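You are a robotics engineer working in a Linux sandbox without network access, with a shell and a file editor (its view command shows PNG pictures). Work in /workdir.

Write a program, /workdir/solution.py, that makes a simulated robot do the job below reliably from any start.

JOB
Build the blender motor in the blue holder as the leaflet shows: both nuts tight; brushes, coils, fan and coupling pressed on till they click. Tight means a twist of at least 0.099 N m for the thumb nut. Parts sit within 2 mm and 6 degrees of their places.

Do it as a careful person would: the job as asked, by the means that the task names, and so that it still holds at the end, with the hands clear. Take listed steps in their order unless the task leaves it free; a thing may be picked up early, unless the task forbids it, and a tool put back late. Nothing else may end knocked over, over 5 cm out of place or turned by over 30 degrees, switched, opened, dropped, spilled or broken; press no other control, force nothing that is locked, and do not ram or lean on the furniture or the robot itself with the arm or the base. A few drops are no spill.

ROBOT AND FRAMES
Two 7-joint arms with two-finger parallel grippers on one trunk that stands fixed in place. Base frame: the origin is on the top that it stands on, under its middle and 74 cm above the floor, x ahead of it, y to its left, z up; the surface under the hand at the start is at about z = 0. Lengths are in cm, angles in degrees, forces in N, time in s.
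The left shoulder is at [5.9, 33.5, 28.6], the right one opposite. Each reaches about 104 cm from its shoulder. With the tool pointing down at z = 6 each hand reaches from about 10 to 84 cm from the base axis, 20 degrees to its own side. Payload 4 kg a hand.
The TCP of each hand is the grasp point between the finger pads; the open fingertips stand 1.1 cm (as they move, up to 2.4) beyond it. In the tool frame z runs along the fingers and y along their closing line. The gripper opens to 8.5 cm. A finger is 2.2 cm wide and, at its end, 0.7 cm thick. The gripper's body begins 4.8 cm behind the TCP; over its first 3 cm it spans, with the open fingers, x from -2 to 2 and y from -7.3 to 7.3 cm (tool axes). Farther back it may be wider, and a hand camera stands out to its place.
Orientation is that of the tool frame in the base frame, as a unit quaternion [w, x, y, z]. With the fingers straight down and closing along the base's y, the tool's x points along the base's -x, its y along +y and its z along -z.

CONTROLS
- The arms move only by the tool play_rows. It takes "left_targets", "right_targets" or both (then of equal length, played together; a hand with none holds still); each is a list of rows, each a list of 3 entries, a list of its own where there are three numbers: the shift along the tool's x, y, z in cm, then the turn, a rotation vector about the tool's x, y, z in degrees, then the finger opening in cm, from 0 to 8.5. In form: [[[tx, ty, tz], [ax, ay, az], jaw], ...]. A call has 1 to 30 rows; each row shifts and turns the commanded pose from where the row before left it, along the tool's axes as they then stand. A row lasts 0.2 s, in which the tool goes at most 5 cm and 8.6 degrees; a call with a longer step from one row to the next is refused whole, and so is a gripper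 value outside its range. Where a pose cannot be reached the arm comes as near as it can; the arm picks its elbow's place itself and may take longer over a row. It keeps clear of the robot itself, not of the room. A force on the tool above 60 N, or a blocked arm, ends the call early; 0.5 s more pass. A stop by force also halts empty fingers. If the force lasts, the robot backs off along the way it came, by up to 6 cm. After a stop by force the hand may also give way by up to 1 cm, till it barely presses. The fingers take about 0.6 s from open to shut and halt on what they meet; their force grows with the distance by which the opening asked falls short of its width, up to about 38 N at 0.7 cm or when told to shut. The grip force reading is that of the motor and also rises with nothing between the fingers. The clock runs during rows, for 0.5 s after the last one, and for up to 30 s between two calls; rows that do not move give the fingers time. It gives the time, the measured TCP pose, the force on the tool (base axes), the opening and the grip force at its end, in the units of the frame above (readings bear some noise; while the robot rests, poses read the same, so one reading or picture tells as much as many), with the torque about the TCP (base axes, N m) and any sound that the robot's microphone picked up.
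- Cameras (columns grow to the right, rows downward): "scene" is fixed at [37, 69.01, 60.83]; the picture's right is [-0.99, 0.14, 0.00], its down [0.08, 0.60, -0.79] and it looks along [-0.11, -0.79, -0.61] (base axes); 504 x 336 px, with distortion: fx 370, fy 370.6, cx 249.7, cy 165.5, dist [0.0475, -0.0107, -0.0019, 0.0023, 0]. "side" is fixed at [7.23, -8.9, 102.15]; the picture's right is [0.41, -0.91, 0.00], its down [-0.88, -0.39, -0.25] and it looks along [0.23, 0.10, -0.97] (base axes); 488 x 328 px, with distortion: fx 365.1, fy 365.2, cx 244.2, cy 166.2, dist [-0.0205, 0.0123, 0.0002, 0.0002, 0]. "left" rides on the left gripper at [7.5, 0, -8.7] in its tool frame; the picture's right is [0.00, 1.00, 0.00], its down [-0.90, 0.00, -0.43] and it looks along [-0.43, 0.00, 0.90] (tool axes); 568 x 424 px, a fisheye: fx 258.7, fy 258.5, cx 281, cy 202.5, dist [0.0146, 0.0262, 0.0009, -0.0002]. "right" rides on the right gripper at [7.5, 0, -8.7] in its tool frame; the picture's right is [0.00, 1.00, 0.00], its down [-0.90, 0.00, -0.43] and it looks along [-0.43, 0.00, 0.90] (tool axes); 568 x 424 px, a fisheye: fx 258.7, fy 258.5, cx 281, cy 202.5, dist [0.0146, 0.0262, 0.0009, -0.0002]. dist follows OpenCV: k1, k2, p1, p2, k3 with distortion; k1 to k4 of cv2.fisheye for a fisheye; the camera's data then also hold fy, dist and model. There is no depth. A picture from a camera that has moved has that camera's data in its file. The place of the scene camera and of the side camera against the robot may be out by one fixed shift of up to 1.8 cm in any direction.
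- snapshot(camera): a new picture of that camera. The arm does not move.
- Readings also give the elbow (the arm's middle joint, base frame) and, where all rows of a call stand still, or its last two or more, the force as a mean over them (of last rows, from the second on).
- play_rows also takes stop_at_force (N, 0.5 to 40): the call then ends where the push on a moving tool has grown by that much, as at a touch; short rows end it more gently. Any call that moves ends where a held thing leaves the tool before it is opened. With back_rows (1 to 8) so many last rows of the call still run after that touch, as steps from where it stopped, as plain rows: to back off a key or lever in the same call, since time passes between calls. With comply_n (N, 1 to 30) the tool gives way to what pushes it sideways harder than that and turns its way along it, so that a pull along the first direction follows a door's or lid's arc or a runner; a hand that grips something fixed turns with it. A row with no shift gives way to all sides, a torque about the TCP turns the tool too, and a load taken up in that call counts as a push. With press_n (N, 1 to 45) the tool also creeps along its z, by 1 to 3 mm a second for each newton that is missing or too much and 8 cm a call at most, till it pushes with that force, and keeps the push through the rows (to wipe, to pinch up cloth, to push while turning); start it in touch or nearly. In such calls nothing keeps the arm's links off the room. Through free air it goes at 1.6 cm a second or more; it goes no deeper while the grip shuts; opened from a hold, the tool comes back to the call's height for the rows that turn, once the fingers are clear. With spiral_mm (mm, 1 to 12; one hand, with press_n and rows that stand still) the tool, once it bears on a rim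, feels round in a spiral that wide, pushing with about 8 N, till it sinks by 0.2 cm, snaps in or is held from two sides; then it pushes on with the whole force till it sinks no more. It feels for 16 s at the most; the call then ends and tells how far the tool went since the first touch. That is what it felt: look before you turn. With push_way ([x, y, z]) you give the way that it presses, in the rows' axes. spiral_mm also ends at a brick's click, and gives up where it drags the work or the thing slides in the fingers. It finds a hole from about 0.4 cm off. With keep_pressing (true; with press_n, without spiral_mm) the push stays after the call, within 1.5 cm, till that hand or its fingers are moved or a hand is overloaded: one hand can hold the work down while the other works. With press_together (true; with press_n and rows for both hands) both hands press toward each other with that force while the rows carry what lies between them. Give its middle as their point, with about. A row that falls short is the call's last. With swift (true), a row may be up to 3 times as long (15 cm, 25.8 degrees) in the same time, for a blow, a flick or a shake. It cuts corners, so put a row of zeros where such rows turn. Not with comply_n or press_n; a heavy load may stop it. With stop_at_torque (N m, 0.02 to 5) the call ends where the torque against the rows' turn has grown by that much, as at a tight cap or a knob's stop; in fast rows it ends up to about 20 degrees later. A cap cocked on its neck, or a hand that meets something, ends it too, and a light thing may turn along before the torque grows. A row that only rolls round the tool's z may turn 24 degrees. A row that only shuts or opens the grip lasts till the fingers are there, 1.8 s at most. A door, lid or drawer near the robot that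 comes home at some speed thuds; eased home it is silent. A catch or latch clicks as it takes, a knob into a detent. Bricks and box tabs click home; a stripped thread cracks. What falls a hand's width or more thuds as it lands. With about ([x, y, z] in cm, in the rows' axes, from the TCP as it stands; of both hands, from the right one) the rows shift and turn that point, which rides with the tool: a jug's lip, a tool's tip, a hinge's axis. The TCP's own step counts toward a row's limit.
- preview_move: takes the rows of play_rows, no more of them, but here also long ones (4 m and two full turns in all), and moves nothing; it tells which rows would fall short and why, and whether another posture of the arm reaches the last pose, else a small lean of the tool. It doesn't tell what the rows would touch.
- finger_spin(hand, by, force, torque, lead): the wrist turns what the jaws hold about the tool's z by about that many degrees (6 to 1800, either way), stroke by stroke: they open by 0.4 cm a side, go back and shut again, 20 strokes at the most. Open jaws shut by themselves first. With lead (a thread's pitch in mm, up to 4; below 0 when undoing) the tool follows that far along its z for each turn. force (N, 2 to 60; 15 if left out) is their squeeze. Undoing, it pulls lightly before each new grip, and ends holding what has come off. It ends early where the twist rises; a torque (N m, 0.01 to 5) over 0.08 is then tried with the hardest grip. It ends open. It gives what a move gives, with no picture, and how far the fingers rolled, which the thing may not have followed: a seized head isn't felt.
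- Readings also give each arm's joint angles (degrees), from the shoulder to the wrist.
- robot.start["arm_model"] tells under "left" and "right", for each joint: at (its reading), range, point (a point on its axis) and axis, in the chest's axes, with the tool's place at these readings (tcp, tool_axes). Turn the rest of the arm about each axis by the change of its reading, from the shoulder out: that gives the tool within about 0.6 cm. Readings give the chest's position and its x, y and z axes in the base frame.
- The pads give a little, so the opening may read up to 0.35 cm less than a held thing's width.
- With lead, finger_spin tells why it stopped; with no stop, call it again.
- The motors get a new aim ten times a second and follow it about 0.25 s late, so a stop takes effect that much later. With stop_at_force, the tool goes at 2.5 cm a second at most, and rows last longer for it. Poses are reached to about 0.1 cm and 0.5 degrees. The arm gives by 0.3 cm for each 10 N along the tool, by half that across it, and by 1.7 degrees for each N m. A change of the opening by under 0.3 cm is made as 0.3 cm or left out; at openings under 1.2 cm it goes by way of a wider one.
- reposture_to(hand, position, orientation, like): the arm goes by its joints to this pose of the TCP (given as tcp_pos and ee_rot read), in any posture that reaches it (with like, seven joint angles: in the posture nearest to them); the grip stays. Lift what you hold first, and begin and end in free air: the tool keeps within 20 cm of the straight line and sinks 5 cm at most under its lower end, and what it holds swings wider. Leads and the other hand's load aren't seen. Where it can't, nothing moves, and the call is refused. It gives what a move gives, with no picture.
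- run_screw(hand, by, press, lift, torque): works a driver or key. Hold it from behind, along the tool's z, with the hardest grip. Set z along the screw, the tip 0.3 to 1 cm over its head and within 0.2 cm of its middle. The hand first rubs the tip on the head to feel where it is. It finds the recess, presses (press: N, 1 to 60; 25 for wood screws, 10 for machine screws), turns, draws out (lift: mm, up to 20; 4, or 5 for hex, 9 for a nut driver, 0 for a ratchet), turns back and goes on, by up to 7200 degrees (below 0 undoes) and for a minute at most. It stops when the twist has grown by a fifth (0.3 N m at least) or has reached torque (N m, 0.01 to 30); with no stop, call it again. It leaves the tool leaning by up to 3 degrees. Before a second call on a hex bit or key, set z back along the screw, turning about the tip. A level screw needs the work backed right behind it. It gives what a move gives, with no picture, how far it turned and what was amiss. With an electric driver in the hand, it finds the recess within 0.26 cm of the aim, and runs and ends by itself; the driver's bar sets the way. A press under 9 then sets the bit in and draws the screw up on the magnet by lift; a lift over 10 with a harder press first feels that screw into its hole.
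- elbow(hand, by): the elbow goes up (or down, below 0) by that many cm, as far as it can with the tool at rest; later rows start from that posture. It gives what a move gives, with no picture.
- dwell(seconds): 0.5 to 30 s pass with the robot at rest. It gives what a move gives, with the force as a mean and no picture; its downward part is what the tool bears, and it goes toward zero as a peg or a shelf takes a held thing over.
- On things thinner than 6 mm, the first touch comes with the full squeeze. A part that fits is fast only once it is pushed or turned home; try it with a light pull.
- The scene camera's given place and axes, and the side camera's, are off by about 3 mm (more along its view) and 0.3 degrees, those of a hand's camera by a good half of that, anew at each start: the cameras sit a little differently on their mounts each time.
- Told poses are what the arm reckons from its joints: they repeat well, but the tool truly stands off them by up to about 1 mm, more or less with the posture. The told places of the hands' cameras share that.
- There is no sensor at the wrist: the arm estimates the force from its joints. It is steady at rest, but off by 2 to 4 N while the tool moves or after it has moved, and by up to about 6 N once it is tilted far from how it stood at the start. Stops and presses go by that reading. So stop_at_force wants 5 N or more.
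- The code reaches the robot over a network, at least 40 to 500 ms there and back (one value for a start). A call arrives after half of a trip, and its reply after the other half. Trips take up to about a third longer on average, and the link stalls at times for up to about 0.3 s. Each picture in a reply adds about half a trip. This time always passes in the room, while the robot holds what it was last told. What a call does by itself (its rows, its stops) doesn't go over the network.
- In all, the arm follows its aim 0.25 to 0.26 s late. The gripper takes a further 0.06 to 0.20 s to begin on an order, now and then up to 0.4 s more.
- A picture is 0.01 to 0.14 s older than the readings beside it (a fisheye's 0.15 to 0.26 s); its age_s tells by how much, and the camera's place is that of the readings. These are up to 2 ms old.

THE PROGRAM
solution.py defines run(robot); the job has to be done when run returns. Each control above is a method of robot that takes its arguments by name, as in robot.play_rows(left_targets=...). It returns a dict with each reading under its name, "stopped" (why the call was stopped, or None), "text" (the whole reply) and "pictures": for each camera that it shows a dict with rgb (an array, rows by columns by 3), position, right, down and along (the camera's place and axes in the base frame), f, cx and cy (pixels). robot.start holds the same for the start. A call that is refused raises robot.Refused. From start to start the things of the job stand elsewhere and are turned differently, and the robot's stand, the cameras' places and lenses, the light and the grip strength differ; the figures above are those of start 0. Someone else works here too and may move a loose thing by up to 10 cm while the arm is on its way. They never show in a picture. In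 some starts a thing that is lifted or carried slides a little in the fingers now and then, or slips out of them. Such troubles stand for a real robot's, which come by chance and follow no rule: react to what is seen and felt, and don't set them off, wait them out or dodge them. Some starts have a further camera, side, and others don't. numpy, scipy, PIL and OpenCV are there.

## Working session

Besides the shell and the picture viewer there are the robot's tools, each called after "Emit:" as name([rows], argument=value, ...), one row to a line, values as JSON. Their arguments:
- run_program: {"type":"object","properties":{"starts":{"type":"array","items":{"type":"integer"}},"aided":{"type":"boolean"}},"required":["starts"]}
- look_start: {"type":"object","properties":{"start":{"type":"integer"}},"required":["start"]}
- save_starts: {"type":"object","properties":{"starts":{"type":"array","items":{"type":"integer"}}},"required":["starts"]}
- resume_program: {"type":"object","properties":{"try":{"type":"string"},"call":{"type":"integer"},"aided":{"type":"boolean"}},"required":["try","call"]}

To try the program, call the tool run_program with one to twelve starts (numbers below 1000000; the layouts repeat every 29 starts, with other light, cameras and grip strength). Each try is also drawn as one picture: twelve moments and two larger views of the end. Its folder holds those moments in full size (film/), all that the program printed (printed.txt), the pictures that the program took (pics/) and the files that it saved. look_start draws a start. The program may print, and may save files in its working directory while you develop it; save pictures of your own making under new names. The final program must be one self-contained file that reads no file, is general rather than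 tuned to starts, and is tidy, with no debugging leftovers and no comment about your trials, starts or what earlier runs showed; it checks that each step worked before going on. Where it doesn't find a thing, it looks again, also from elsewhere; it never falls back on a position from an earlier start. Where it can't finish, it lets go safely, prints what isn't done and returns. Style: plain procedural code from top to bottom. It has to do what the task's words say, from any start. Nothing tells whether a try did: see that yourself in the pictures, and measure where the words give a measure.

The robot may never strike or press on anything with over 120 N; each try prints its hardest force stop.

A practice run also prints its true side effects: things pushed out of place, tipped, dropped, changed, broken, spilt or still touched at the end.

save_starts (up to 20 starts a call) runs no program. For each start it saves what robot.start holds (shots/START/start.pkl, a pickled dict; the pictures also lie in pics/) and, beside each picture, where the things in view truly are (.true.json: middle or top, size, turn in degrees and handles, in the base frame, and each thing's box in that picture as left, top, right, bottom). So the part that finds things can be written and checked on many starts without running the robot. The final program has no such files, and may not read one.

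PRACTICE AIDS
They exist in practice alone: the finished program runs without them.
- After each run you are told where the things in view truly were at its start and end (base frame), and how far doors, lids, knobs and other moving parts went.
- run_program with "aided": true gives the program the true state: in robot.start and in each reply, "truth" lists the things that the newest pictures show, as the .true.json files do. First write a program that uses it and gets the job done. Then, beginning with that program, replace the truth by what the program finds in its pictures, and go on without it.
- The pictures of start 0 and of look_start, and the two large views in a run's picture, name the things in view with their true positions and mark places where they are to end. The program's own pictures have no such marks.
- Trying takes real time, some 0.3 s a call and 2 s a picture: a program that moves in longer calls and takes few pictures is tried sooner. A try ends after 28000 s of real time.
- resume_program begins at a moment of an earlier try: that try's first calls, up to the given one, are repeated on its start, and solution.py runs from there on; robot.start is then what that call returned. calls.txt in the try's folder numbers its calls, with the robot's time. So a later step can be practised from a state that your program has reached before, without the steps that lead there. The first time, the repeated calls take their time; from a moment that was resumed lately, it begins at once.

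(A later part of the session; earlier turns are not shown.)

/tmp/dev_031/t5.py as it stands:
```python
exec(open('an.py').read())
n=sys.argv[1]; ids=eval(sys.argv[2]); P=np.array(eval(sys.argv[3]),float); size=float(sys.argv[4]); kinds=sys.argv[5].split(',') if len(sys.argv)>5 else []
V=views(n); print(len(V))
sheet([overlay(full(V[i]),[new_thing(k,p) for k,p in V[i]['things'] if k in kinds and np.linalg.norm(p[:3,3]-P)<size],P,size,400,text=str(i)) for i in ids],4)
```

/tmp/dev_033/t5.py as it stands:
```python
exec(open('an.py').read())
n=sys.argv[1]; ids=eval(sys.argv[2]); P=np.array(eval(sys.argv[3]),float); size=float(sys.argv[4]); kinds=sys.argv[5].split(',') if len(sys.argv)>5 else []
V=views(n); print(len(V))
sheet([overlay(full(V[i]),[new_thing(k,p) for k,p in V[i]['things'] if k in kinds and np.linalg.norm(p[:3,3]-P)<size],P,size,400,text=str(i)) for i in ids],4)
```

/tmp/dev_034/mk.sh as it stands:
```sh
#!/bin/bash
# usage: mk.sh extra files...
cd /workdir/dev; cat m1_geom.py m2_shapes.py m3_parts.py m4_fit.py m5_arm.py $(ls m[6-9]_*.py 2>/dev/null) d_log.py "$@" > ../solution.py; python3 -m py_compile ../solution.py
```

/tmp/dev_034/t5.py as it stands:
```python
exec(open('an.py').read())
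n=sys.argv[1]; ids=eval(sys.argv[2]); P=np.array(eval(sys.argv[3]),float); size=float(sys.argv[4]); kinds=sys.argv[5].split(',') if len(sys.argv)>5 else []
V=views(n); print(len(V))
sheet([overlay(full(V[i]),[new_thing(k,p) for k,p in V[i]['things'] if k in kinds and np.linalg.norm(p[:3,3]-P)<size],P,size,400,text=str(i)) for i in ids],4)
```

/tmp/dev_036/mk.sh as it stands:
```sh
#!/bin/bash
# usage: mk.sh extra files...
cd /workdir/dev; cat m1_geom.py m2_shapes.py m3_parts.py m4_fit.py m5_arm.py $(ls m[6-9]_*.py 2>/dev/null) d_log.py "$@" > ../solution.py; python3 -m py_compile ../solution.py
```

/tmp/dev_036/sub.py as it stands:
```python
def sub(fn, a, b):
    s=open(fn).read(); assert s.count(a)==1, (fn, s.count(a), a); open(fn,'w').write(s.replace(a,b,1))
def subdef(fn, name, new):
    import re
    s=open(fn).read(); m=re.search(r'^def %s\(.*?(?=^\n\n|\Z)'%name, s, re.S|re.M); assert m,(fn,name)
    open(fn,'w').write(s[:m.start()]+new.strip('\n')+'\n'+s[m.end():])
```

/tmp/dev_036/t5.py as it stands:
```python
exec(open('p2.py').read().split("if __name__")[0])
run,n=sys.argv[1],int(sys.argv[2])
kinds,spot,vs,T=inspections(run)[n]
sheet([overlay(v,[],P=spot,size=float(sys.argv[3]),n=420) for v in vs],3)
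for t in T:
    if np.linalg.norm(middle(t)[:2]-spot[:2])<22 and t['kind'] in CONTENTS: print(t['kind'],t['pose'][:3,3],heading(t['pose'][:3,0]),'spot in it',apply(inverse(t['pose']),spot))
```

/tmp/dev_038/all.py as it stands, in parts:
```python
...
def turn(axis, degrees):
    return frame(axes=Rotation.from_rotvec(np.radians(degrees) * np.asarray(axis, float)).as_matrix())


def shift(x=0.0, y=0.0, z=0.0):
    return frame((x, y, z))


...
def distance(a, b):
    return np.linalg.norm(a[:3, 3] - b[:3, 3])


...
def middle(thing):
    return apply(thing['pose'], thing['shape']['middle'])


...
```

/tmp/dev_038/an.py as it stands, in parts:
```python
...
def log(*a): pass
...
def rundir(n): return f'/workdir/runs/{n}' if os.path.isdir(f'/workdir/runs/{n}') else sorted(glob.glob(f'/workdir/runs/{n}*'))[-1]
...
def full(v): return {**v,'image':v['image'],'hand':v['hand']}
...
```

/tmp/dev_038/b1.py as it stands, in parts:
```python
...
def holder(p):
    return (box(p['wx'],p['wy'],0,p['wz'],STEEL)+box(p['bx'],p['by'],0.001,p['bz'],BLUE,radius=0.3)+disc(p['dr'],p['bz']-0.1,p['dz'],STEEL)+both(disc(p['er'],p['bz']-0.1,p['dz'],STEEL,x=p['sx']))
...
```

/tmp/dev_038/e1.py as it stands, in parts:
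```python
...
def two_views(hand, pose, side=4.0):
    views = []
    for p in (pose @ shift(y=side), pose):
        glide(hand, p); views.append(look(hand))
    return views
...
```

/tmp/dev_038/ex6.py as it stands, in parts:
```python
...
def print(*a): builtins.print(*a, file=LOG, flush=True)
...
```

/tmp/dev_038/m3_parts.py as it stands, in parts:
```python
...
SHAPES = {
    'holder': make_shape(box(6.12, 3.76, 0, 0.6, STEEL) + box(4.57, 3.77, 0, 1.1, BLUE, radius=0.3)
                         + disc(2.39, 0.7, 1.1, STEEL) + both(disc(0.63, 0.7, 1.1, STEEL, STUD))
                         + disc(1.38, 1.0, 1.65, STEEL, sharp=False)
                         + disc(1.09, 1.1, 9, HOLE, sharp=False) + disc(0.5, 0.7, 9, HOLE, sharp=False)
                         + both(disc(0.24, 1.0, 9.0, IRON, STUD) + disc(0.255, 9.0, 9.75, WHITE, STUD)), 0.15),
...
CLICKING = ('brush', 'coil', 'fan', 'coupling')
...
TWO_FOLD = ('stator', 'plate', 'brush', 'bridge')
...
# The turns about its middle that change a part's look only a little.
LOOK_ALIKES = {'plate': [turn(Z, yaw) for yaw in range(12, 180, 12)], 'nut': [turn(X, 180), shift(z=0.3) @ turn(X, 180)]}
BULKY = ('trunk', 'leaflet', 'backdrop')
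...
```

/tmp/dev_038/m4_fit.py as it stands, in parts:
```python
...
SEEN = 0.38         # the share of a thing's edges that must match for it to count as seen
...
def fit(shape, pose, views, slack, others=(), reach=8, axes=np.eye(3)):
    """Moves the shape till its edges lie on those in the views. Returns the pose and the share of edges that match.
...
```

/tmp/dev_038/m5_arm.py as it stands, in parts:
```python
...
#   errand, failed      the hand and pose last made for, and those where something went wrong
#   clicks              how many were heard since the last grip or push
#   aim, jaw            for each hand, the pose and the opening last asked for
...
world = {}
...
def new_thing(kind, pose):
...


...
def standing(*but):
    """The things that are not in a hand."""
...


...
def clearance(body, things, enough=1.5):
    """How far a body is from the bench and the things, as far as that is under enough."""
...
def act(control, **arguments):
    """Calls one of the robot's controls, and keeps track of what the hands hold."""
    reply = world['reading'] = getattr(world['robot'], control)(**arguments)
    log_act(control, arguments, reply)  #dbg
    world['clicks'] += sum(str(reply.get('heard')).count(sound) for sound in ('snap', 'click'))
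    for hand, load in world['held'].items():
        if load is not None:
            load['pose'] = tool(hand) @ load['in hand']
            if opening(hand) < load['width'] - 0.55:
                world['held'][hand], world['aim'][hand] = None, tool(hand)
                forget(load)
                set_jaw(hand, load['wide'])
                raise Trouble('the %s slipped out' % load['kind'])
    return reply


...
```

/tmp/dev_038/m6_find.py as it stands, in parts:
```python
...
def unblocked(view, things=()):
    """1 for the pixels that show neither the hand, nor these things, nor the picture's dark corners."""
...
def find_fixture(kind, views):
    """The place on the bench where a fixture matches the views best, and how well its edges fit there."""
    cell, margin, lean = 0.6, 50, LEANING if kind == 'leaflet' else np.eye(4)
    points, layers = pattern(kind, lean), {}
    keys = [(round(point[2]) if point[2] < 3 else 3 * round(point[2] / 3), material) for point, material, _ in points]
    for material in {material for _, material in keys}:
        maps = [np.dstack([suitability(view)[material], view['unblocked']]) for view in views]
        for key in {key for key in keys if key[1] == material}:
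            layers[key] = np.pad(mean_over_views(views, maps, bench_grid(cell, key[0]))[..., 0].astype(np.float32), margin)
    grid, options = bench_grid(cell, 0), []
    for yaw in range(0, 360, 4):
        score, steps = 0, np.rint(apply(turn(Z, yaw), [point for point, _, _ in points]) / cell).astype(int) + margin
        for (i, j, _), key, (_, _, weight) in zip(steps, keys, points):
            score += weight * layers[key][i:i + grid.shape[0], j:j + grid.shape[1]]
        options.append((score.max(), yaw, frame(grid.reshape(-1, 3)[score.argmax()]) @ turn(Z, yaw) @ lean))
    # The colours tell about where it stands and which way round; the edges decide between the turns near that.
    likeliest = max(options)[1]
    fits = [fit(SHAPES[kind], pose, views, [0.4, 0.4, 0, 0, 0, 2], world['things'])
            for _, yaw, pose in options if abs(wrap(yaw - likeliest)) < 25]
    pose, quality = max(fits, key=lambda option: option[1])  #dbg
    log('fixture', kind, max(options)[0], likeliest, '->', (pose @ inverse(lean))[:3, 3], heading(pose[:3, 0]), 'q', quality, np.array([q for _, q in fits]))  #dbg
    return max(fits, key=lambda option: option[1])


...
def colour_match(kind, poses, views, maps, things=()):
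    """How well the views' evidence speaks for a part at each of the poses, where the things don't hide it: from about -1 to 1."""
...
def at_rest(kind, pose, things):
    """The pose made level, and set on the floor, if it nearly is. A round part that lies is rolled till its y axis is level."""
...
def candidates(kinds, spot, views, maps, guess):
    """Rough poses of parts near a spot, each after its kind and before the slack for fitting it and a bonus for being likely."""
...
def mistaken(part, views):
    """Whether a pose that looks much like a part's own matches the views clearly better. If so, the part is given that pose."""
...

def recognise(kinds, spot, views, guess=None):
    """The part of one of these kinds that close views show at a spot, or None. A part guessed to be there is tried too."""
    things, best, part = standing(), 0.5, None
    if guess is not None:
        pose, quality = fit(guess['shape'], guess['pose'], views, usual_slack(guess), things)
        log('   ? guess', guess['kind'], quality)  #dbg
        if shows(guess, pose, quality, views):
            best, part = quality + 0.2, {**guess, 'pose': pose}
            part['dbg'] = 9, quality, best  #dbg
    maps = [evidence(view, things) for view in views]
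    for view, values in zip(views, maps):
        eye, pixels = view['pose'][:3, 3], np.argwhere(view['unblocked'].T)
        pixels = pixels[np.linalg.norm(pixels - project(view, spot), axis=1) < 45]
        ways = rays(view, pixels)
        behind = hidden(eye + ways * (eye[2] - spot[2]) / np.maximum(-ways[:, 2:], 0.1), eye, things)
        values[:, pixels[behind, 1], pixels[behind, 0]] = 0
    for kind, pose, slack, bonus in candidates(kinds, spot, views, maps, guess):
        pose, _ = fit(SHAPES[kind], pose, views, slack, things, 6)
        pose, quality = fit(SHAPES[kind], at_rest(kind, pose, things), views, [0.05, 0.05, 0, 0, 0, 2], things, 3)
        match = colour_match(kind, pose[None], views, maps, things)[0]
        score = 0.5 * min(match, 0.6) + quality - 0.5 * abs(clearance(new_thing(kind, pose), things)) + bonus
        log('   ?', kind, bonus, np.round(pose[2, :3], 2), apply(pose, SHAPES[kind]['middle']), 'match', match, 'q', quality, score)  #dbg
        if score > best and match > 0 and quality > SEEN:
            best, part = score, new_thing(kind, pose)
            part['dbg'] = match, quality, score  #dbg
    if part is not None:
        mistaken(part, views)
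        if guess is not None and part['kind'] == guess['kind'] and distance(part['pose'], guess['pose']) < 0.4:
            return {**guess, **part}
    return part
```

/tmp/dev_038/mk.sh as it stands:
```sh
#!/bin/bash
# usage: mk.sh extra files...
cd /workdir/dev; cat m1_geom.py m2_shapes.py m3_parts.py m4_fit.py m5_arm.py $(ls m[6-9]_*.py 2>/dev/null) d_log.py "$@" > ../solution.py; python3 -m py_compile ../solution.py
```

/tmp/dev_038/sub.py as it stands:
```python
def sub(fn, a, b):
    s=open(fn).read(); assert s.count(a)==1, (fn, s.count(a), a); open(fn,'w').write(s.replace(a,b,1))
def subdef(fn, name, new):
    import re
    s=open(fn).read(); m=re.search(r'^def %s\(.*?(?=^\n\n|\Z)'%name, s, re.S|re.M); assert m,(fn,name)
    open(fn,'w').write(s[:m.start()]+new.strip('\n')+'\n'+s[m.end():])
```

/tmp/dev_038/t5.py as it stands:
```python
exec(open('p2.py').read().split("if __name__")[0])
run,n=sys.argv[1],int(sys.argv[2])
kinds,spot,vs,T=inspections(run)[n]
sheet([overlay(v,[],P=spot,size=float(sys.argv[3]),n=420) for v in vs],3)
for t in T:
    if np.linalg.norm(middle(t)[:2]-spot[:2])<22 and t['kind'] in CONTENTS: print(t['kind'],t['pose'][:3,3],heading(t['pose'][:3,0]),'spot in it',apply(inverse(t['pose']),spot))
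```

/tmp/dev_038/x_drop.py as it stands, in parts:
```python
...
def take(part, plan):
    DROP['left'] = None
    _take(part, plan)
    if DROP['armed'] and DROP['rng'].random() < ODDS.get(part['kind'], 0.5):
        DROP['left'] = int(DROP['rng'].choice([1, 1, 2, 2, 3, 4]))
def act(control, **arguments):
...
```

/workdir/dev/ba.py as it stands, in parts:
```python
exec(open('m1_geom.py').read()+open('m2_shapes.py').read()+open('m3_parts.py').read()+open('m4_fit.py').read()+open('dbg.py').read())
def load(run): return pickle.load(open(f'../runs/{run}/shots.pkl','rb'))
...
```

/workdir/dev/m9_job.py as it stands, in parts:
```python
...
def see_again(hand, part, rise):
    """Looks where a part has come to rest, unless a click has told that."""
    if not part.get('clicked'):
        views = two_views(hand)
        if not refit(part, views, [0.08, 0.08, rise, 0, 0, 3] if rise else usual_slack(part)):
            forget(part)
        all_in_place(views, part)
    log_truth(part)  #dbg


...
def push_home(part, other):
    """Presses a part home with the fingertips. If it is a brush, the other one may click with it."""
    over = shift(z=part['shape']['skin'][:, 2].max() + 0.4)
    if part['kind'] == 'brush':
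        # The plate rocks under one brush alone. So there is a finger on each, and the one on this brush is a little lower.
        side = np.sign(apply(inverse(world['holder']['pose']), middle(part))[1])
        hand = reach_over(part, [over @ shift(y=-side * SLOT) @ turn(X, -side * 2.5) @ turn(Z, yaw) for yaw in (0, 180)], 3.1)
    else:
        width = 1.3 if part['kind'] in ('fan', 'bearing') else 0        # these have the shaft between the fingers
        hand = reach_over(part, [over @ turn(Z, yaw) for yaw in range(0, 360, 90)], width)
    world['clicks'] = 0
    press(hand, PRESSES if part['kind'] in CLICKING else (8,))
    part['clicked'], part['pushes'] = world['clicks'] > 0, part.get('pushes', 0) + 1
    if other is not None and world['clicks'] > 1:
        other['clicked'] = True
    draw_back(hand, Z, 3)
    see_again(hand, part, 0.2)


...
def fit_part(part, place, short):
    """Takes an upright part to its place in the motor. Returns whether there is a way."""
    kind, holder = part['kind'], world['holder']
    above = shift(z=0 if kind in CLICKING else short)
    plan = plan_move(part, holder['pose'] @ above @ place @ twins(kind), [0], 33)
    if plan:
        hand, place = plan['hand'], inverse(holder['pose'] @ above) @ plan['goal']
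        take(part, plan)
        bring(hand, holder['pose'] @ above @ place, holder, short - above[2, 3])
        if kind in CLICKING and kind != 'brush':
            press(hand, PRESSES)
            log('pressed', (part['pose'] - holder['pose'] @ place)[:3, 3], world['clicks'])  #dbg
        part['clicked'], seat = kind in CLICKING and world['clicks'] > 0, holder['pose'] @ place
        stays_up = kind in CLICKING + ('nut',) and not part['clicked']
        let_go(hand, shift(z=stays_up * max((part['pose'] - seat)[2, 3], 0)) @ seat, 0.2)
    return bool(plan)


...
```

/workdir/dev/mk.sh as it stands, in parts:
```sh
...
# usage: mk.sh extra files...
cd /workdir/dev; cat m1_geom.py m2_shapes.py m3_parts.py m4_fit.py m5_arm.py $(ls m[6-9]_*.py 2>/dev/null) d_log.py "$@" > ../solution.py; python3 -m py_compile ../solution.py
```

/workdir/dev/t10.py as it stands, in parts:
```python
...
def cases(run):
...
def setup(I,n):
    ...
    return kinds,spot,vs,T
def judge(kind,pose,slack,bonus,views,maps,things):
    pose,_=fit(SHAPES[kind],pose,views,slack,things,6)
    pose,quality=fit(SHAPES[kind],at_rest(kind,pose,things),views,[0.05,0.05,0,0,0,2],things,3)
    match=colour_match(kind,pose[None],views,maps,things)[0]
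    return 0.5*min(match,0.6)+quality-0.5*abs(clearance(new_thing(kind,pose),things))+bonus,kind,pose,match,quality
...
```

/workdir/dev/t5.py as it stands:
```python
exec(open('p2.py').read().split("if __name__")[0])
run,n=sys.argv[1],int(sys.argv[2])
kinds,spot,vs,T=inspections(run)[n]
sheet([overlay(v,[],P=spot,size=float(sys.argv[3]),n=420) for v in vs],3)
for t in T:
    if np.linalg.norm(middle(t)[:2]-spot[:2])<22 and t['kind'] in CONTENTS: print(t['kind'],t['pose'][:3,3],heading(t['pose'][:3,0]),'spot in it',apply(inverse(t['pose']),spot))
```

```bash
cd /workdir/dev; export OMP_NUM_THREADS=1 OPENBLAS_NUM_THREADS=1; time (ls ../runs | grep "^03[79]" | xargs -P 2 -n 1 python3 t10.py > /tmp/t10.txt 2>&1); wc -l /tmp/t10.txt; awk '{s=$NF; sub("s","",s); print s, $0}' /tmp/t10.txt | sort -rn | sed 's/  */ /g' | head -32 | cut -c1-170
```

```text
115 /tmp/t10.txt
0.84 321 7 bridge [69.3 3.6 1.6] [-0. 0.54 0.84] m0.45 q0.39 s0.42 -> bridge [69.5 3.6 2. ] [-0.15 0.59 0.79] m0.55 q0.65 s0.84
0.79 324 18 bridge [69.9 8.3 1.5] [0. 0. 1.] m0.38 q0.37 s0.37 -> bridge [70. 8.3 2. ] [0.16 0.01 0.99] m0.34 q0.69 s0.79
0.77 324 19 bridge [70. 8.3 1.5] [ 0. -0. 1.] m0.33 q0.41 s0.38 -> bridge [70. 8.3 1.9] [0.16 0.01 0.99] m0.30 q0.69 s0.77
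0.76 324 30 bridge [69.9 8.3 1.6] [-0. 0. 1.] m0.39 q0.37 s0.37 -> bridge [70. 8.3 2. ] [0.16 0. 0.99] m0.30 q0.68 s0.76
0.71 323 14 coil [22.9 0. 9.8] [0. 0. 1.] m-0.13 q0.70 s0.71 -> coil [22.9 0. 9.8] [0. 0. 1.] m-0.13 q0.70 s0.71
0.58 327 25 coil [50. 7.7 9.5] [ 0. -0. 1.] m-0.05 q0.71 s0.57 -> coil [50. 7.7 9.5] [ 0. -0. 1.] m-0.05 q0.72 s0.58
0.56 327 11 coil [50. 12. 9.7] [0. 0. 1.] m-0.16 q0.59 s0.56 -> coil [50. 12. 9.7] [0. 0. 1.] m-0.16 q0.59 s0.56
0.53 323 15 coil [22.9 0. 9.7] [-0. 0. 1.] m-0.07 q0.66 s0.53 -> coil [22.9 0. 9.7] [-0. 0. 1.] m-0.07 q0.67 s0.53
0.51 323 27 coil [22.9 0. 9.7] [-0. -0. 1.] m-0.13 q0.66 s0.50 -> coil [22.9 0. 9.7] [-0. 0. 1.] m-0.12 q0.66 s0.51
0.50 327 33 coil [50. 12. 9.7] [0. 0. 1.] m-0.16 q0.68 s0.49 -> coil [50. 12. 9.7] [0. 0. 1.] m-0.15 q0.69 s0.50
0.49 321 5 rotor [50.7 -3. 6.7] [ 0. -0. 1.] m0.17 q0.41 s0.49 -> rotor [50.7 -3. 6.7] [ 0. -0. 1.] m0.17 q0.41 s0.49
0.48 339 14 rotor [44.4 10.7 8.5] [ 0.31 -0. 0.95] m0.07 q0.38 s0.27 -> rotor [44.6 10.7 8.8] [0.28 0. 0.96] m0.12 q0.54 s0.48
0.47 327 12 coil [50.1 12. 9.7] [-0. -0. 1.] m-0.12 q0.63 s0.46 -> coil [50.1 12. 9.7] [-0. -0. 1.] m-0.12 q0.63 s0.47
0.47 323 26 coil [27.2 -0.1 9.6] [-0. 0. 1.] m-0.05 q0.58 s0.45 -> coil [27.2 -0.1 9.5] [-0. -0. 1.] m-0.04 q0.59 s0.47
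0.46 327 35 coil [50.1 7.7 9.4] [-0. -0. 1.] m-0.06 q0.60 s0.42 -> coil [50.1 7.7 9.4] [-0. 0. 1.] m-0.06 q0.62 s0.46
0.46 327 29 coil [ 3.5 -5.6 0.6] [ 1. -0. 0.] m0.06 q0.43 s0.46 -> coil [ 3.5 -5.6 0.6] [ 1. -0. 0.] m0.06 q0.43 s0.46
0.44 339 6 rotor [45. 10.7 9.2] [-0.03 0.23 0.97] m0.08 q0.47 s0.42 -> rotor [45. 10.6 8.9] [-0.04 0.23 0.97] m0.13 q0.51 s0.44
0.43 327 23 coil [18.1 -2.6 0.7] [-0.2 0.1 0.97] m-0.01 q0.52 s0.31 -> coil [18. -2.6 0.7] [-0.22 0.06 0.97] m-0.02 q0.66 s0.43
0.43 327 15 coil [49.8 8.1 8.1] [-0. 0. 1.] m0.00 q0.59 s0.43 -> coil [49.8 8.1 8.1] [-0. 0. 1.] m0.00 q0.59 s0.43
0.41 327 40 coil [ 3.9 -5.5 1. ] [-0. -0. -1.] m0.20 q0.30 s0.41 -> coil [ 3.9 -5.5 1. ] [-0. -0. -1.] m0.20 q0.30 s0.41
0.37 323 30 coil [ 70.6 -24.9 1. ] [ 0. 0. -1.] m-0.00 q0.37 s0.37 -> coil [ 70.6 -24.9 1. ] [ 0. 0. -1.] m-0.00 q0.37 s0.37
0.37 323 21 coil [ 70.2 -24.8 1. ] [ 0. 0. -1.] m0.00 q0.37 s0.37 -> coil [ 70.2 -24.8 1. ] [ 0. 0. -1.] m0.00 q0.37 s0.37
0.34 324 27 bridge [69.6 9.7 1.7] [-0. 0.54 0.84] m0.26 q0.25 s0.18 -> bridge [68.5 8.5 1. ] [-0.06 -0.15 -0.99] m0.64 q0.25 s0.34
0.33 343 4 long spacer [ 25. -20.8 0.7] [1. 0. 0.] m-0.07 q0.53 s0.33 -> long spacer [ 25. -20.8 0.7] [1. 0. 0.] m-0.07 q0.53 s0.33
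0.33 323 36 coil [25.1 0.6 8.8] [ 0.26 0. -0.97] m-0.00 q0.59 s0.33 -> coil [25.1 0.6 8.8] [ 0.26 0. -0.97] m-0.00 q0.59 s0.33
0.32 327 30 coil [17.5 -2.8 0.9] [-0. -0. 1.] m-0.03 q0.57 s0.31 -> coil [17.5 -2.8 0.9] [-0. -0. 1.] m-0.03 q0.57 s0.32
0.29 324 33 bridge [68.8 9.3 0.7] [-0. 0. 1.] m0.61 q0.22 s0.24 -> bridge [68.8 9.2 0.8] [ 0. -0. 1.] m0.62 q0.23 s0.29
0.28 339 4 short spacer [46.4 9.5 7.3] [ 1. 0. -0.] m-0.16 q0.40 s0.28 -> short spacer [46.4 9.5 7.3] [ 1. 0. -0.] m-0.16 q0.40 s0.28
0.27 339 22 rotor [ 38.5 -21.8 1.4] [ 1. -0. -0.] m0.14 q0.20 s0.27 -> rotor [ 38.5 -21.8 1.4] [ 1. -0. -0.] m0.14 q0.20 s0.27
0.26 339 10 rotor [ 38.5 -21.8 1.4] [ 1. -0. -0.] m0.14 q0.19 s0.26 -> rotor [ 38.5 -21.8 1.4] [ 1. -0. -0.] m0.14 q0.19 s0.26
0.26 327 24 coil [69.6 9.4 1.4] [0. 0. 1.] m-0.13 q0.44 s0.26 -> coil [69.6 9.4 1.4] [0. 0. 1.] m-0.13 q0.44 s0.26
0.26 327 21 coil [69.8 8.7 2.4] [0. 0. 1.] m-0.18 q0.34 s0.26 -> coil [69.8 8.7 2.4] [0. 0. 1.] m-0.18 q0.34 s0.26
real	3m53.750s
user	7m19.870s
sys	0m4.898s
```

```bash
cd /workdir/dev; cat > /tmp/ed.py <<'EOF'
from sub import *
sub('m6_find.py', '''def recognise(kinds''', '''def judge(kind, pose, slack, bonus, views, maps):
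    """Fits a candidate to the views: its score, the part, and whether both its edges and its colours show."""
    shape, things = SHAPES[kind], standing()
    pose, _ = fit(shape, pose, views, slack, things, 6)
    pose, quality = fit(shape, at_rest(kind, pose, things), views, [0.05, 0.05, 0, 0, 0, 2], things, 3)
    part, match = new_thing(kind, pose), colour_match(kind, pose[None], views, maps, things)[0]
    score = 0.5 * min(match, 0.6) + quality - 0.5 * abs(clearance(part, things)) + 0.015 * shape['reach'] + bonus
    log('   ?', kind, bonus, np.round(pose[2, :3], 2), middle(part), 'match', match, 'q', quality, score)  #dbg
    part['dbg'] = match, quality, score  #dbg
    # In the motor a part's colours tell less, because the same ones are all round it.
    return score, part, quality > SEEN and match > (-0.25 if bonus > 0 else 0)


def recognise(kinds''')
s=open('m6_find.py').read()
a=s.index("    for kind, pose, slack, bonus in candidates(kinds, spot"); b=s.index("    if part is not None:\n        mistaken")
s=s[:a]+'''    options = [judge(*candidate, views, maps) for candidate in candidates(kinds, spot, views, maps, guess)]
    # The likeliest are fitted again with more freedom, since a part may lean on something.
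    for score, found, _ in sorted(options, key=lambda option: -option[0])[:2]:
        for share in (1, 0.8, 0.5):
            options.append(judge(found['kind'], found['pose'], share * np.repeat([0.25, 6], 3), -0.05, views, maps))
            if options[-1][0] > score:
                score, found, _ = options[-1]
    for score, found, believable in options:
        if believable and score > best:
            best, part = score, found
'''+s[b:]
s=s.replace("things, best, part = standing(), 0.5, None","things, best, part = standing(), 0.52, None").replace("best, part = quality + 0.2, {**guess","best, part = quality + 0.22, {**guess")
open('m6_find.py','w').write(s)
sub('m3_parts.py', """LOOK_ALIKES = {'plate': [turn(Z, yaw) for yaw in range(12, 180, 12)], 'nut': [turn(X, 180), shift(z=0.3) @ turn(X, 180)]}""",
"""LOOK_ALIKES = {'plate': [turn(Z, yaw) for yaw in range(12, 180, 12)], 'stator': [turn(Z, yaw) for yaw in range(12, 180, 12)],
               'nut': [turn(X, 180), shift(z=0.3) @ turn(X, 180)], 'coil': [turn(X, 180), shift(z=0.46) @ turn(X, 180)],
               'fan': [turn(X, 180)], 'coupling': [turn(X, 180)]}""")
sub('m5_arm.py', """    world['clicks'] += sum(str(reply.get('heard')).count(sound) for sound in ('snap', 'click'))
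""", """    sounds = str(reply.get('heard'))
    world['clicks'] = 0 if 'pop' in sounds else world['clicks'] + sounds.count('snap') + sounds.count('click')
""")
sub('m5_arm.py', "#   clicks              how many were heard since the last grip or push", "#   clicks              how many were heard since the last grip or push, or since a part popped out again")
sub('m9_job.py', """    if not part.get('clicked'):
        views = two_views(hand)""", """    part['clicked'] = part['kind'] in CLICKING and world['clicks'] > 0
    if not part['clicked']:
        views = two_views(hand)""")
sub('m9_job.py', """    part['clicked'], part['pushes'] = world['clicks'] > 0, part.get('pushes', 0) + 1
""", """    part['pushes'] = part.get('pushes', 0) + 1
""")
sub('m9_job.py', """        part['clicked'], seat = kind in CLICKING and world['clicks'] > 0, holder['pose'] @ place
        stays_up = kind in CLICKING + ('nut',) and not part['clicked']
""", """        seat, stays_up = holder['pose'] @ place, kind in CLICKING + ('nut',) and not world['clicks']
""")
EOF
PYTHONPATH=.:$PYTHONPATH python3 /tmp/ed.py; cat > t11.py <<'EOF'
exec(open('t10.py').read().split('def judge')[0])
import time
for arg in sys.argv[1:]:
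    run,_,only=arg.partition(':')
    for n,was,guess,I in cases(run):
        if only and n!=int(only): continue
        if was.startswith('None') and n>20 and not only and n%3: continue
        kinds,spot,vs,T=setup(I,n)
        if not vs: continue
        t0=time.time(); p=recognise(kinds,spot,vs,guess)
        same=p is None and was.startswith('None')
        if p is not None and not was.startswith('None'):
            k,m,u,d=eval(was.replace('nan','0'))
            same=k==p['kind'] and np.linalg.norm(np.subtract(m,middle(p)))<0.2 and (abs(u[2]-p['pose'][2,2])<0.1 if k not in TWO_FOLD else np.abs(np.abs(u)-np.abs(p['pose'][2,:3])).max()<0.1)
        print('same' if same else 'DIFF',run[-3:],n,'%.0fs'%(time.time()-t0),was.strip(),'->',p and (p['kind'],middle(p).round(2),p['pose'][2,:3].round(2),np.round(p['dbg'],2)),flush=True)
EOF
export OMP_NUM_THREADS=1 OPENBLAS_NUM_THREADS=1; (ls ../runs | grep "^039\|^037_start2[2356]" | xargs -P 2 -n 1 python3 t11.py > /tmp/t11.txt 2>&1) ; grep -c same /tmp/t11.txt; grep -v ^same /tmp/t11.txt | sed 's/array(//g; s/  */ /g' | cut -c1-200
```

```text
222
DIFF 321 5 3s None -> ('rotor', [50.69, -3. , 6.7 ]), [ 0., -0., 1.]), [0.17, 0.41, 0.58]))
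DIFF 321 7 8s None -> ('bridge', [69.45, 3.63, 2. ]), [-0.15, 0.59, 0.79]), [0.55, 0.65, 0.89]))
DIFF 321 8 7s ('bridge', ([69.33, 3.6 , 1.71]), ([-0. , 0.54, 0.84]), ([0.64, 0.4 , 0.5 ])) -> ('bridge', [69.48, 3.65, 2.02]), [-0.16, 0.6 , 0.79]), [0.57, 0.69, 0.96]))
DIFF 321 10 3s ('coil', ([49.68, 3.55, 10.16]), ([ 0.77, 0. , -0.64]), ([0.07, 0.53, 0.51])) -> ('coil', [49.75, 3.17, 9.84]), [0.77, 0. , 0.64]), [0.07, 0.53, 0.53]))
DIFF 321 11 3s ('coil', ([62.8 , 16.02, 1.02]), ([ 0., 0., -1.]), ([0.62, 0.69, 0.99])) -> ('coil', [62.8 , 16.02, 0.59]), [-0., -0., 1.]), [0.62, 0.69, 1. ]))
DIFF 324 7 3s ('stator', ([65.29, -0.26, 2.8 ]), ([-1., 0., 0.]), ([0.39, 0.48, 0.68])) -> ('stator', [65.29, -0.26, 2.79]), [-0.81, 0.59, 0. ]), [0.39, 0.48, 0.72]))
DIFF 324 8 4s ('stator', ([65.29, -0.43, 2.8 ]), ([-1., 0., 0.]), ([0.46, 0.49, 0.72])) -> ('stator', [65.28, -0.44, 2.76]), [-0.81, 0.59, 0. ]), [0.46, 0.49, 0.77]))
DIFF 323 14 3s None -> ('coil', [22.89, 0.03, 9.75]), [0., 0., 1.]), [-0.13, 0.7 , 0.73]))
DIFF 324 9 4s ('stator', ([65.25, -0.44, 2.8 ]), ([-1., 0., 0.]), ([0.44, 0.48, 0.7 ])) -> ('stator', [65.25, -0.46, 2.76]), [-0.81, 0.59, 0. ]), [0.44, 0.48, 0.75]))
DIFF 324 10 4s ('stator', ([65.27, -0.48, 2.8 ]), ([-1., 0., -0.]), ([0.48, 0.48, 0.72])) -> ('stator', [65.26, -0.48, 2.78]), [0.81, 0.59, 0. ]), [0.48, 0.48, 0.77]))
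DIFF 324 11 4s ('stator', ([65.27, -0.47, 2.8 ]), ([-1., -0., 0.]), ([0.47, 0.51, 0.74])) -> ('stator', [65.27, -0.48, 2.77]), [-0.81, 0.59, 0. ]), [0.47, 0.51, 0.79]))
DIFF 324 18 8s None -> ('bridge', [70.01, 8.3 , 2.01]), [0.16, 0.01, 0.99]), [0.34, 0.69, 0.84]))
DIFF 324 19 8s None -> ('bridge', [70.03, 8.31, 1.95]), [0.16, 0.01, 0.99]), [0.3 , 0.69, 0.81]))
DIFF 327 11 3s None -> ('coil', [50.03, 12.02, 9.7 ]), [0., 0., 1.]), [-0.16, 0.59, 0.58]))
DIFF 324 30 8s None -> ('bridge', [70.02, 8.3 , 2.04]), [0.16, 0. , 0.99]), [0.3 , 0.68, 0.81]))
DIFF 327 17 2s ('coil', ([57.32, 0.25, 0.29]), ([ 0.96, -0. , -0.28]), ([9. , 0.91, 1.11])) -> ('coil', [57.32, 0.68, 0.16]), [ 0.96, -0. , 0.28]), [9. , 0.91, 1.13]))
DIFF 327 18 2s ('coil', ([57.31, 0.24, 0.3 ]), ([ 0.96, -0. , -0.29]), ([9. , 0.82, 1.02])) -> ('coil', [57.31, 0.68, 0.16]), [0.96, 0. , 0.29]), [9. , 0.82, 1.04]))
DIFF 339 6 5s None -> ('rotor', [44.98, 10.69, 8.92]), [-0.03, 0.21, 0.98]), [0.11, 0.52, 0.58]))
DIFF 339 14 4s None -> ('rotor', [44.59, 10.75, 8.87]), [ 0.28, -0. , 0.96]), [0.12, 0.55, 0.58]))
DIFF 345 0 6s ('long spacer', ([ 23.97, -31.9 , 1.4 ]), ([-0., 0., 1.]), ([9. , 0.63, 0.83])) -> None
```

```bash
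cd /workdir/dev; grep " 327 1[3-9]" /tmp/t11.txt | sed 's/array(//g; s/  */ /g' | cut -c1-200;  grep -n "^inspect\|TROUBLE\|=== step" ../runs/039_start327/log.txt | tail -45 | head -24 | sed 's/array(//g; s/  */ /g' | cut -c1-140; python3 t5.py 039_start327 16 9
```

```text
same 327 13 2s None -> None
same 327 14 3s None -> None
same 327 15 3s None -> None
same 327 16 2s ('coil', ([57.34, 0.27, 0.28]), ([ 0.95, -0. , -0.3 ]), ([0. , 0.92, 0.57])) -> ('coil', [57.33, 0.27, 0.28]), [ 0.96, -0. , -0.29]), [0. , 0.92, 0.59]))
DIFF 327 17 2s ('coil', ([57.32, 0.25, 0.29]), ([ 0.96, -0. , -0.28]), ([9. , 0.91, 1.11])) -> ('coil', [57.32, 0.68, 0.16]), [ 0.96, -0. , 0.28]), [9. , 0.91, 1.13]))
DIFF 327 18 2s ('coil', ([57.31, 0.24, 0.3 ]), ([ 0.96, -0. , -0.29]), ([9. , 0.82, 1.02])) -> ('coil', [57.31, 0.68, 0.16]), [0.96, 0. , 0.29]), [9. , 0.82, 1.04]))
same 327 19 2s None -> None
2002:=== step coil 2 call 1283
2031:inspect [45.42 23.48 1. ] ('coil', [45.48, 22.15, 0.61]), [ 1., -0., 0.]), [0.64, 0.69, 0.99]))
2079:=== step coil 3 call 1335
2119:=== step coil 4 call 1364
2177:=== step coil 5 call 1403
2178:=== step coil 0 call 1403
2230:=== step coil 1 call 1441
2263:TROUBLE the coil slipped out
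2264:=== step coil 2 call 1468
2296:inspect [50.01 12.11 9.56] None
2339:inspect [50.1 12.4 9.48] None
2361:inspect [51. -0.8 1.9] None
2387:inspect [45.6 14.2 1.2] None
2416:inspect [51.3 7.6 8.3] None
2439:inspect [57.3 1.6 0.6] ('coil', [57.34, 0.27, 0.28]), [ 0.95, -0. , -0.3 ]), [0. , 0.92, 0.57]))
2449:TROUBLE there is no way to take the coil
2450:=== step coil 3 call 1570
2475:inspect [57.34 0.27 0.28] ('coil', [57.32, 0.25, 0.29]), [ 0.96, -0. , -0.28]), [9. , 0.91, 1.11]))
2485:TROUBLE there is no way to take the coil
2486:=== step coil 4 call 1583
2511:inspect [57.32 0.25 0.29] ('coil', [57.31, 0.24, 0.3 ]), [ 0.96, -0. , -0.29]), [9. , 0.82, 1.02]))
2521:TROUBLE there is no way to take the coil
2522:=== step coil 5 call 1596
2547:inspect [57.31 0.24 0.3 ] None
white tray [75.166 13.755  0.   ] 174.1907619773182 spot in it [16.544 13.901  0.6  ]
stand [51.078 -0.934 -0.   ] -178.70642979011268 spot in it [-6.278 -2.393  0.6  ]
holder [49.938  9.973 -0.   ] 179.90563734120232 spot in it [-7.376  8.361  0.6  ]
```

View /tmp/v.png

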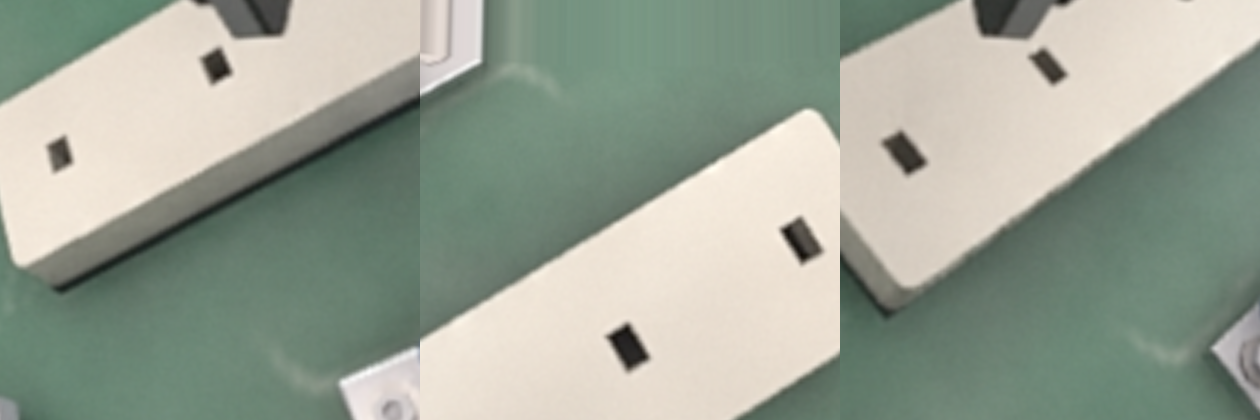

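```bash
cd /workdir/dev; cat > /tmp/ed.py <<'EOF'
from sub import *
sub('m6_find.py', """    score = 0.5 * min(match, 0.6) + quality - 0.5 * abs(clearance(part, things)) + 0.015 * shape['reach'] + bonus
""", """    room = clearance(part, things)
    score = 0.5 * min(match, 0.6) + quality - 0.5 * abs(room) + 0.015 * shape['reach'] + bonus
""")
sub('m6_find.py', "return score, part, quality > SEEN and match", "return score, part, room > -0.4 and quality > SEEN and match")
sub('m6_find.py', "its score, the part, and whether both its edges and its colours show.", "its score, the part, and whether it has room and its edges and colours show.")
sub('m6_find.py', """    pose, quality = max(fits, key=lambda option: option[1])
    if len(fits) > 1""", """    fits = [(pose, quality - 0.5 * abs(clearance({**part, 'pose': pose}, standing(part)))) for pose, quality in fits]
    pose, quality = max(fits, key=lambda option: option[1])
    if len(fits) > 1""")
EOF
PYTHONPATH=.:$PYTHONPATH python3 /tmp/ed.py; cat > t9.py <<'EOF'
exec(open('an.py').read())
import re
for run in sys.argv[1:]:
    L=open(rundir(run)+'/log.txt').read().split('\n'); V=views(run); out=[]; n=0; margins={}
    for l in L:
        m=re.match(r'fit (coil|nut|stator|plate|fan|coupling) \[(\d+), (\d+), (\d+)\] \[(.*?)\]',l)
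        if not m: continue
        kind=m[1]; ids=[int(m[2]),int(m[3])]; pos=np.array([float(x) for x in m[5].split()]); last=int(m[4])
        if distance(V[ids[1]]['tool'],V[last]['tool'])>5.5 or V[last]['opening']>8: continue
        T=[new_thing(k,p) for k,p in V[last]['things']]; world.update(things=T,held={'left':None,'right':None})
        part=min([t for t in T if t['kind']==kind],key=lambda t:np.linalg.norm(t['pose'][:3,3]-pos))
        vs=[full(V[i]) for i in ids]
        for v in vs: v['unblocked']=unblocked(v,[t for t in T if t['kind']=='leaflet'])
        res=[]; log=lambda *a: res.append(a) if a[0]=='alike' else None
        up=part['pose'][2,:3].round(2); r=mistaken(part,vs); n+=1
        d=res[0][3]-res[0][2]
        if d>-0.02: out.append('%s %d %s %+.2f'%(kind,last,up,d))
    print(run[-3:],n,'; '.join(out),flush=True)
EOF
export OMP_NUM_THREADS=1 OPENBLAS_NUM_THREADS=1; ls ../runs | grep "^03[79]" | xargs -P 2 -n 12 python3 t9.py 2>&1 | cut -c1-330; python3 t11.py 039_start321:11 039_start321:10 039_start327:16 039_start324:7 039_start339:6 | sed 's/array(//g; s/  */ /g' | cut -c1-200
```

```text
228 11 
319 14 
230 12 
321 22 coil 236 [ 0.77  0.01 -0.64] +0.06; coil 250 [-0. -0.  1.] +0.10; coil 263 [ 0. -0.  1.] +0.21; coil 276 [ 0. -0.  1.] +0.02; coil 289 [ 0. -0.  1.] +0.06; coil 302 [0. 0. 1.] +0.09; coil 315 [0. 0. 1.] +0.07
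254 12 
255 13 
323 12 stator 52 [-0. -0.  1.] -0.00
265 11 
266 10 
267 11 
324 10 stator 64 [-1.  0.  0.] +0.05; stator 70 [-1.  0.  0.] +0.08; stator 76 [-1. -0.  0.] +0.07; stator 82 [-1.  0. -0.] -0.01; stator 88 [-1.  0.  0.] -0.00
268 12 
327 13 coil 246 [1. 0. 0.] +0.02
269 12 
272 13 
329 14 
284 13 
332 12 
288 12 
337 15 
339 1 
343 17 
345 12 
347 15 
same 321 11 3s ('coil', ([62.8 , 16.02, 1.02]), ([ 0., 0., -1.]), ([0.62, 0.69, 0.99])) -> ('coil', [62.8 , 16.02, 1.02]), [ 0., 0., -1.]), [0.62, 0.69, 1. ]))
DIFF 321 10 3s ('coil', ([49.68, 3.55, 10.16]), ([ 0.77, 0. , -0.64]), ([0.07, 0.53, 0.51])) -> ('coil', [49.75, 3.17, 9.84]), [0.77, 0. , 0.64]), [0.07, 0.53, 0.53]))
DIFF 327 16 2s ('coil', ([57.34, 0.27, 0.28]), ([ 0.95, -0. , -0.3 ]), ([0. , 0.92, 0.57])) -> None
DIFF 324 7 3s ('stator', ([65.29, -0.26, 2.8 ]), ([-1., 0., 0.]), ([0.39, 0.48, 0.68])) -> ('stator', [65.29, -0.26, 2.79]), [-0.81, 0.59, 0. ]), [0.39, 0.48, 0.72]))
DIFF 339 6 4s None -> ('rotor', [44.98, 10.69, 8.92]), [-0.03, 0.21, 0.98]), [0.11, 0.52, 0.58]))
```

```bash
cd /workdir/runs; for f in 0[2-3]*/log.txt; do awk -v f=${f%/log.txt} '/^DROP/{d=NR} /^   \. [0-9]/{p3=p2;p2=p1;p1=$0} /^forget/{fl=$0; c=p1; b=p2} /TROUBLE.*slipped out/{ if (NR-d>6) {split(c,a," "); print f, fl, "|", a[2],a[4],a[6], (c~/left the tool/?"LEFT":""), (c~/thud/?"thud":"")}}' $f; done | sed 's/  */ /g' | cut -c1-120; grep -h "slipped\|not where" 038*/printed.txt | head
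```

```text
030_start2 forget brush [54.15 23.2 10.79] | 553 repo 0 LEFT thud
030_start2 forget coil [33.32 5.29 17.94] | 1338 repo 0 LEFT thud
031_start128 forget short spacer [ 27.31 -12. 34.79] | 345 repo 0 LEFT thud
031_start142 forget brush [33.13 -3.2 17.56] | 1451 repo 0 LEFT thud
031_start142 forget brush [26.1 -9.4 9.04] | 1622 repo 0 LEFT 
033_start187 forget bridge [84.33 -0.38 18.6 ] | 618 play 5 LEFT 
033_start191 forget brush [39. 31.01 2.06] | 479 play 3 LEFT 
034_start195 forget plate [49.85 5.07 9.93] | 854 play 8 
034_start201 forget bearing [50.1 5.29 9.38] | 112 play 4 LEFT 
034_start202 forget plate [45. 10.01 10.25] | 708 play 2 LEFT 
034_start202 forget plate [45.28 9.5 9.52] | 908 play 8 LEFT 
034_start205 forget coupling [58.42 7.43 6.38] | 2108 repo 0 LEFT 
035_start224 forget bearing [50.23 5.06 3.93] | 123 play 4 LEFT 
035_start230 forget brush [53.41 19.02 6.22] | 453 repo 0 LEFT 
035_start230 forget bridge [75.78 -7.46 17.91] | 723 play 5 LEFT 
035_start253 forget long spacer [50.22 1.49 12.24] | 243 play 3 LEFT thud
037_start230 forget brush [69.01 25.04 1.84] | 688 play 3 LEFT 
037_start254 forget brush [45.38 20.02 10.84] | 509 repo 0 LEFT 
037_start268 forget coil [59.95 22.02 1.92] | 1095 play 3 LEFT 
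037_start272 forget brush [21.01 24.96 4.76] | 594 play 5 LEFT 
039_start343 forget brush [54.41 26. 2.05] | 730 play 3 LEFT 
039_start343 forget nut [ 19.24 -13.03 7.01] | 1103 play 3 LEFT 
039_start343 forget coil [57.04 31. 12.79] | 1488 repo 0 LEFT 
```

```bash
cd /workdir/dev; sed -i "s/choice(\[1, 1, 2, 2, 3, 4\])/choice([1, 2, 2, 3, 3, 4, 5, 6])/" x_drop.py; ./mk.sh x_drop.py; python3 -c "import ast;ast.parse(open('/workdir/solution.py').read())"; df -h /workdir | tail -1
```

```text
/dev/vda        252G   27G   55G  33% /
```

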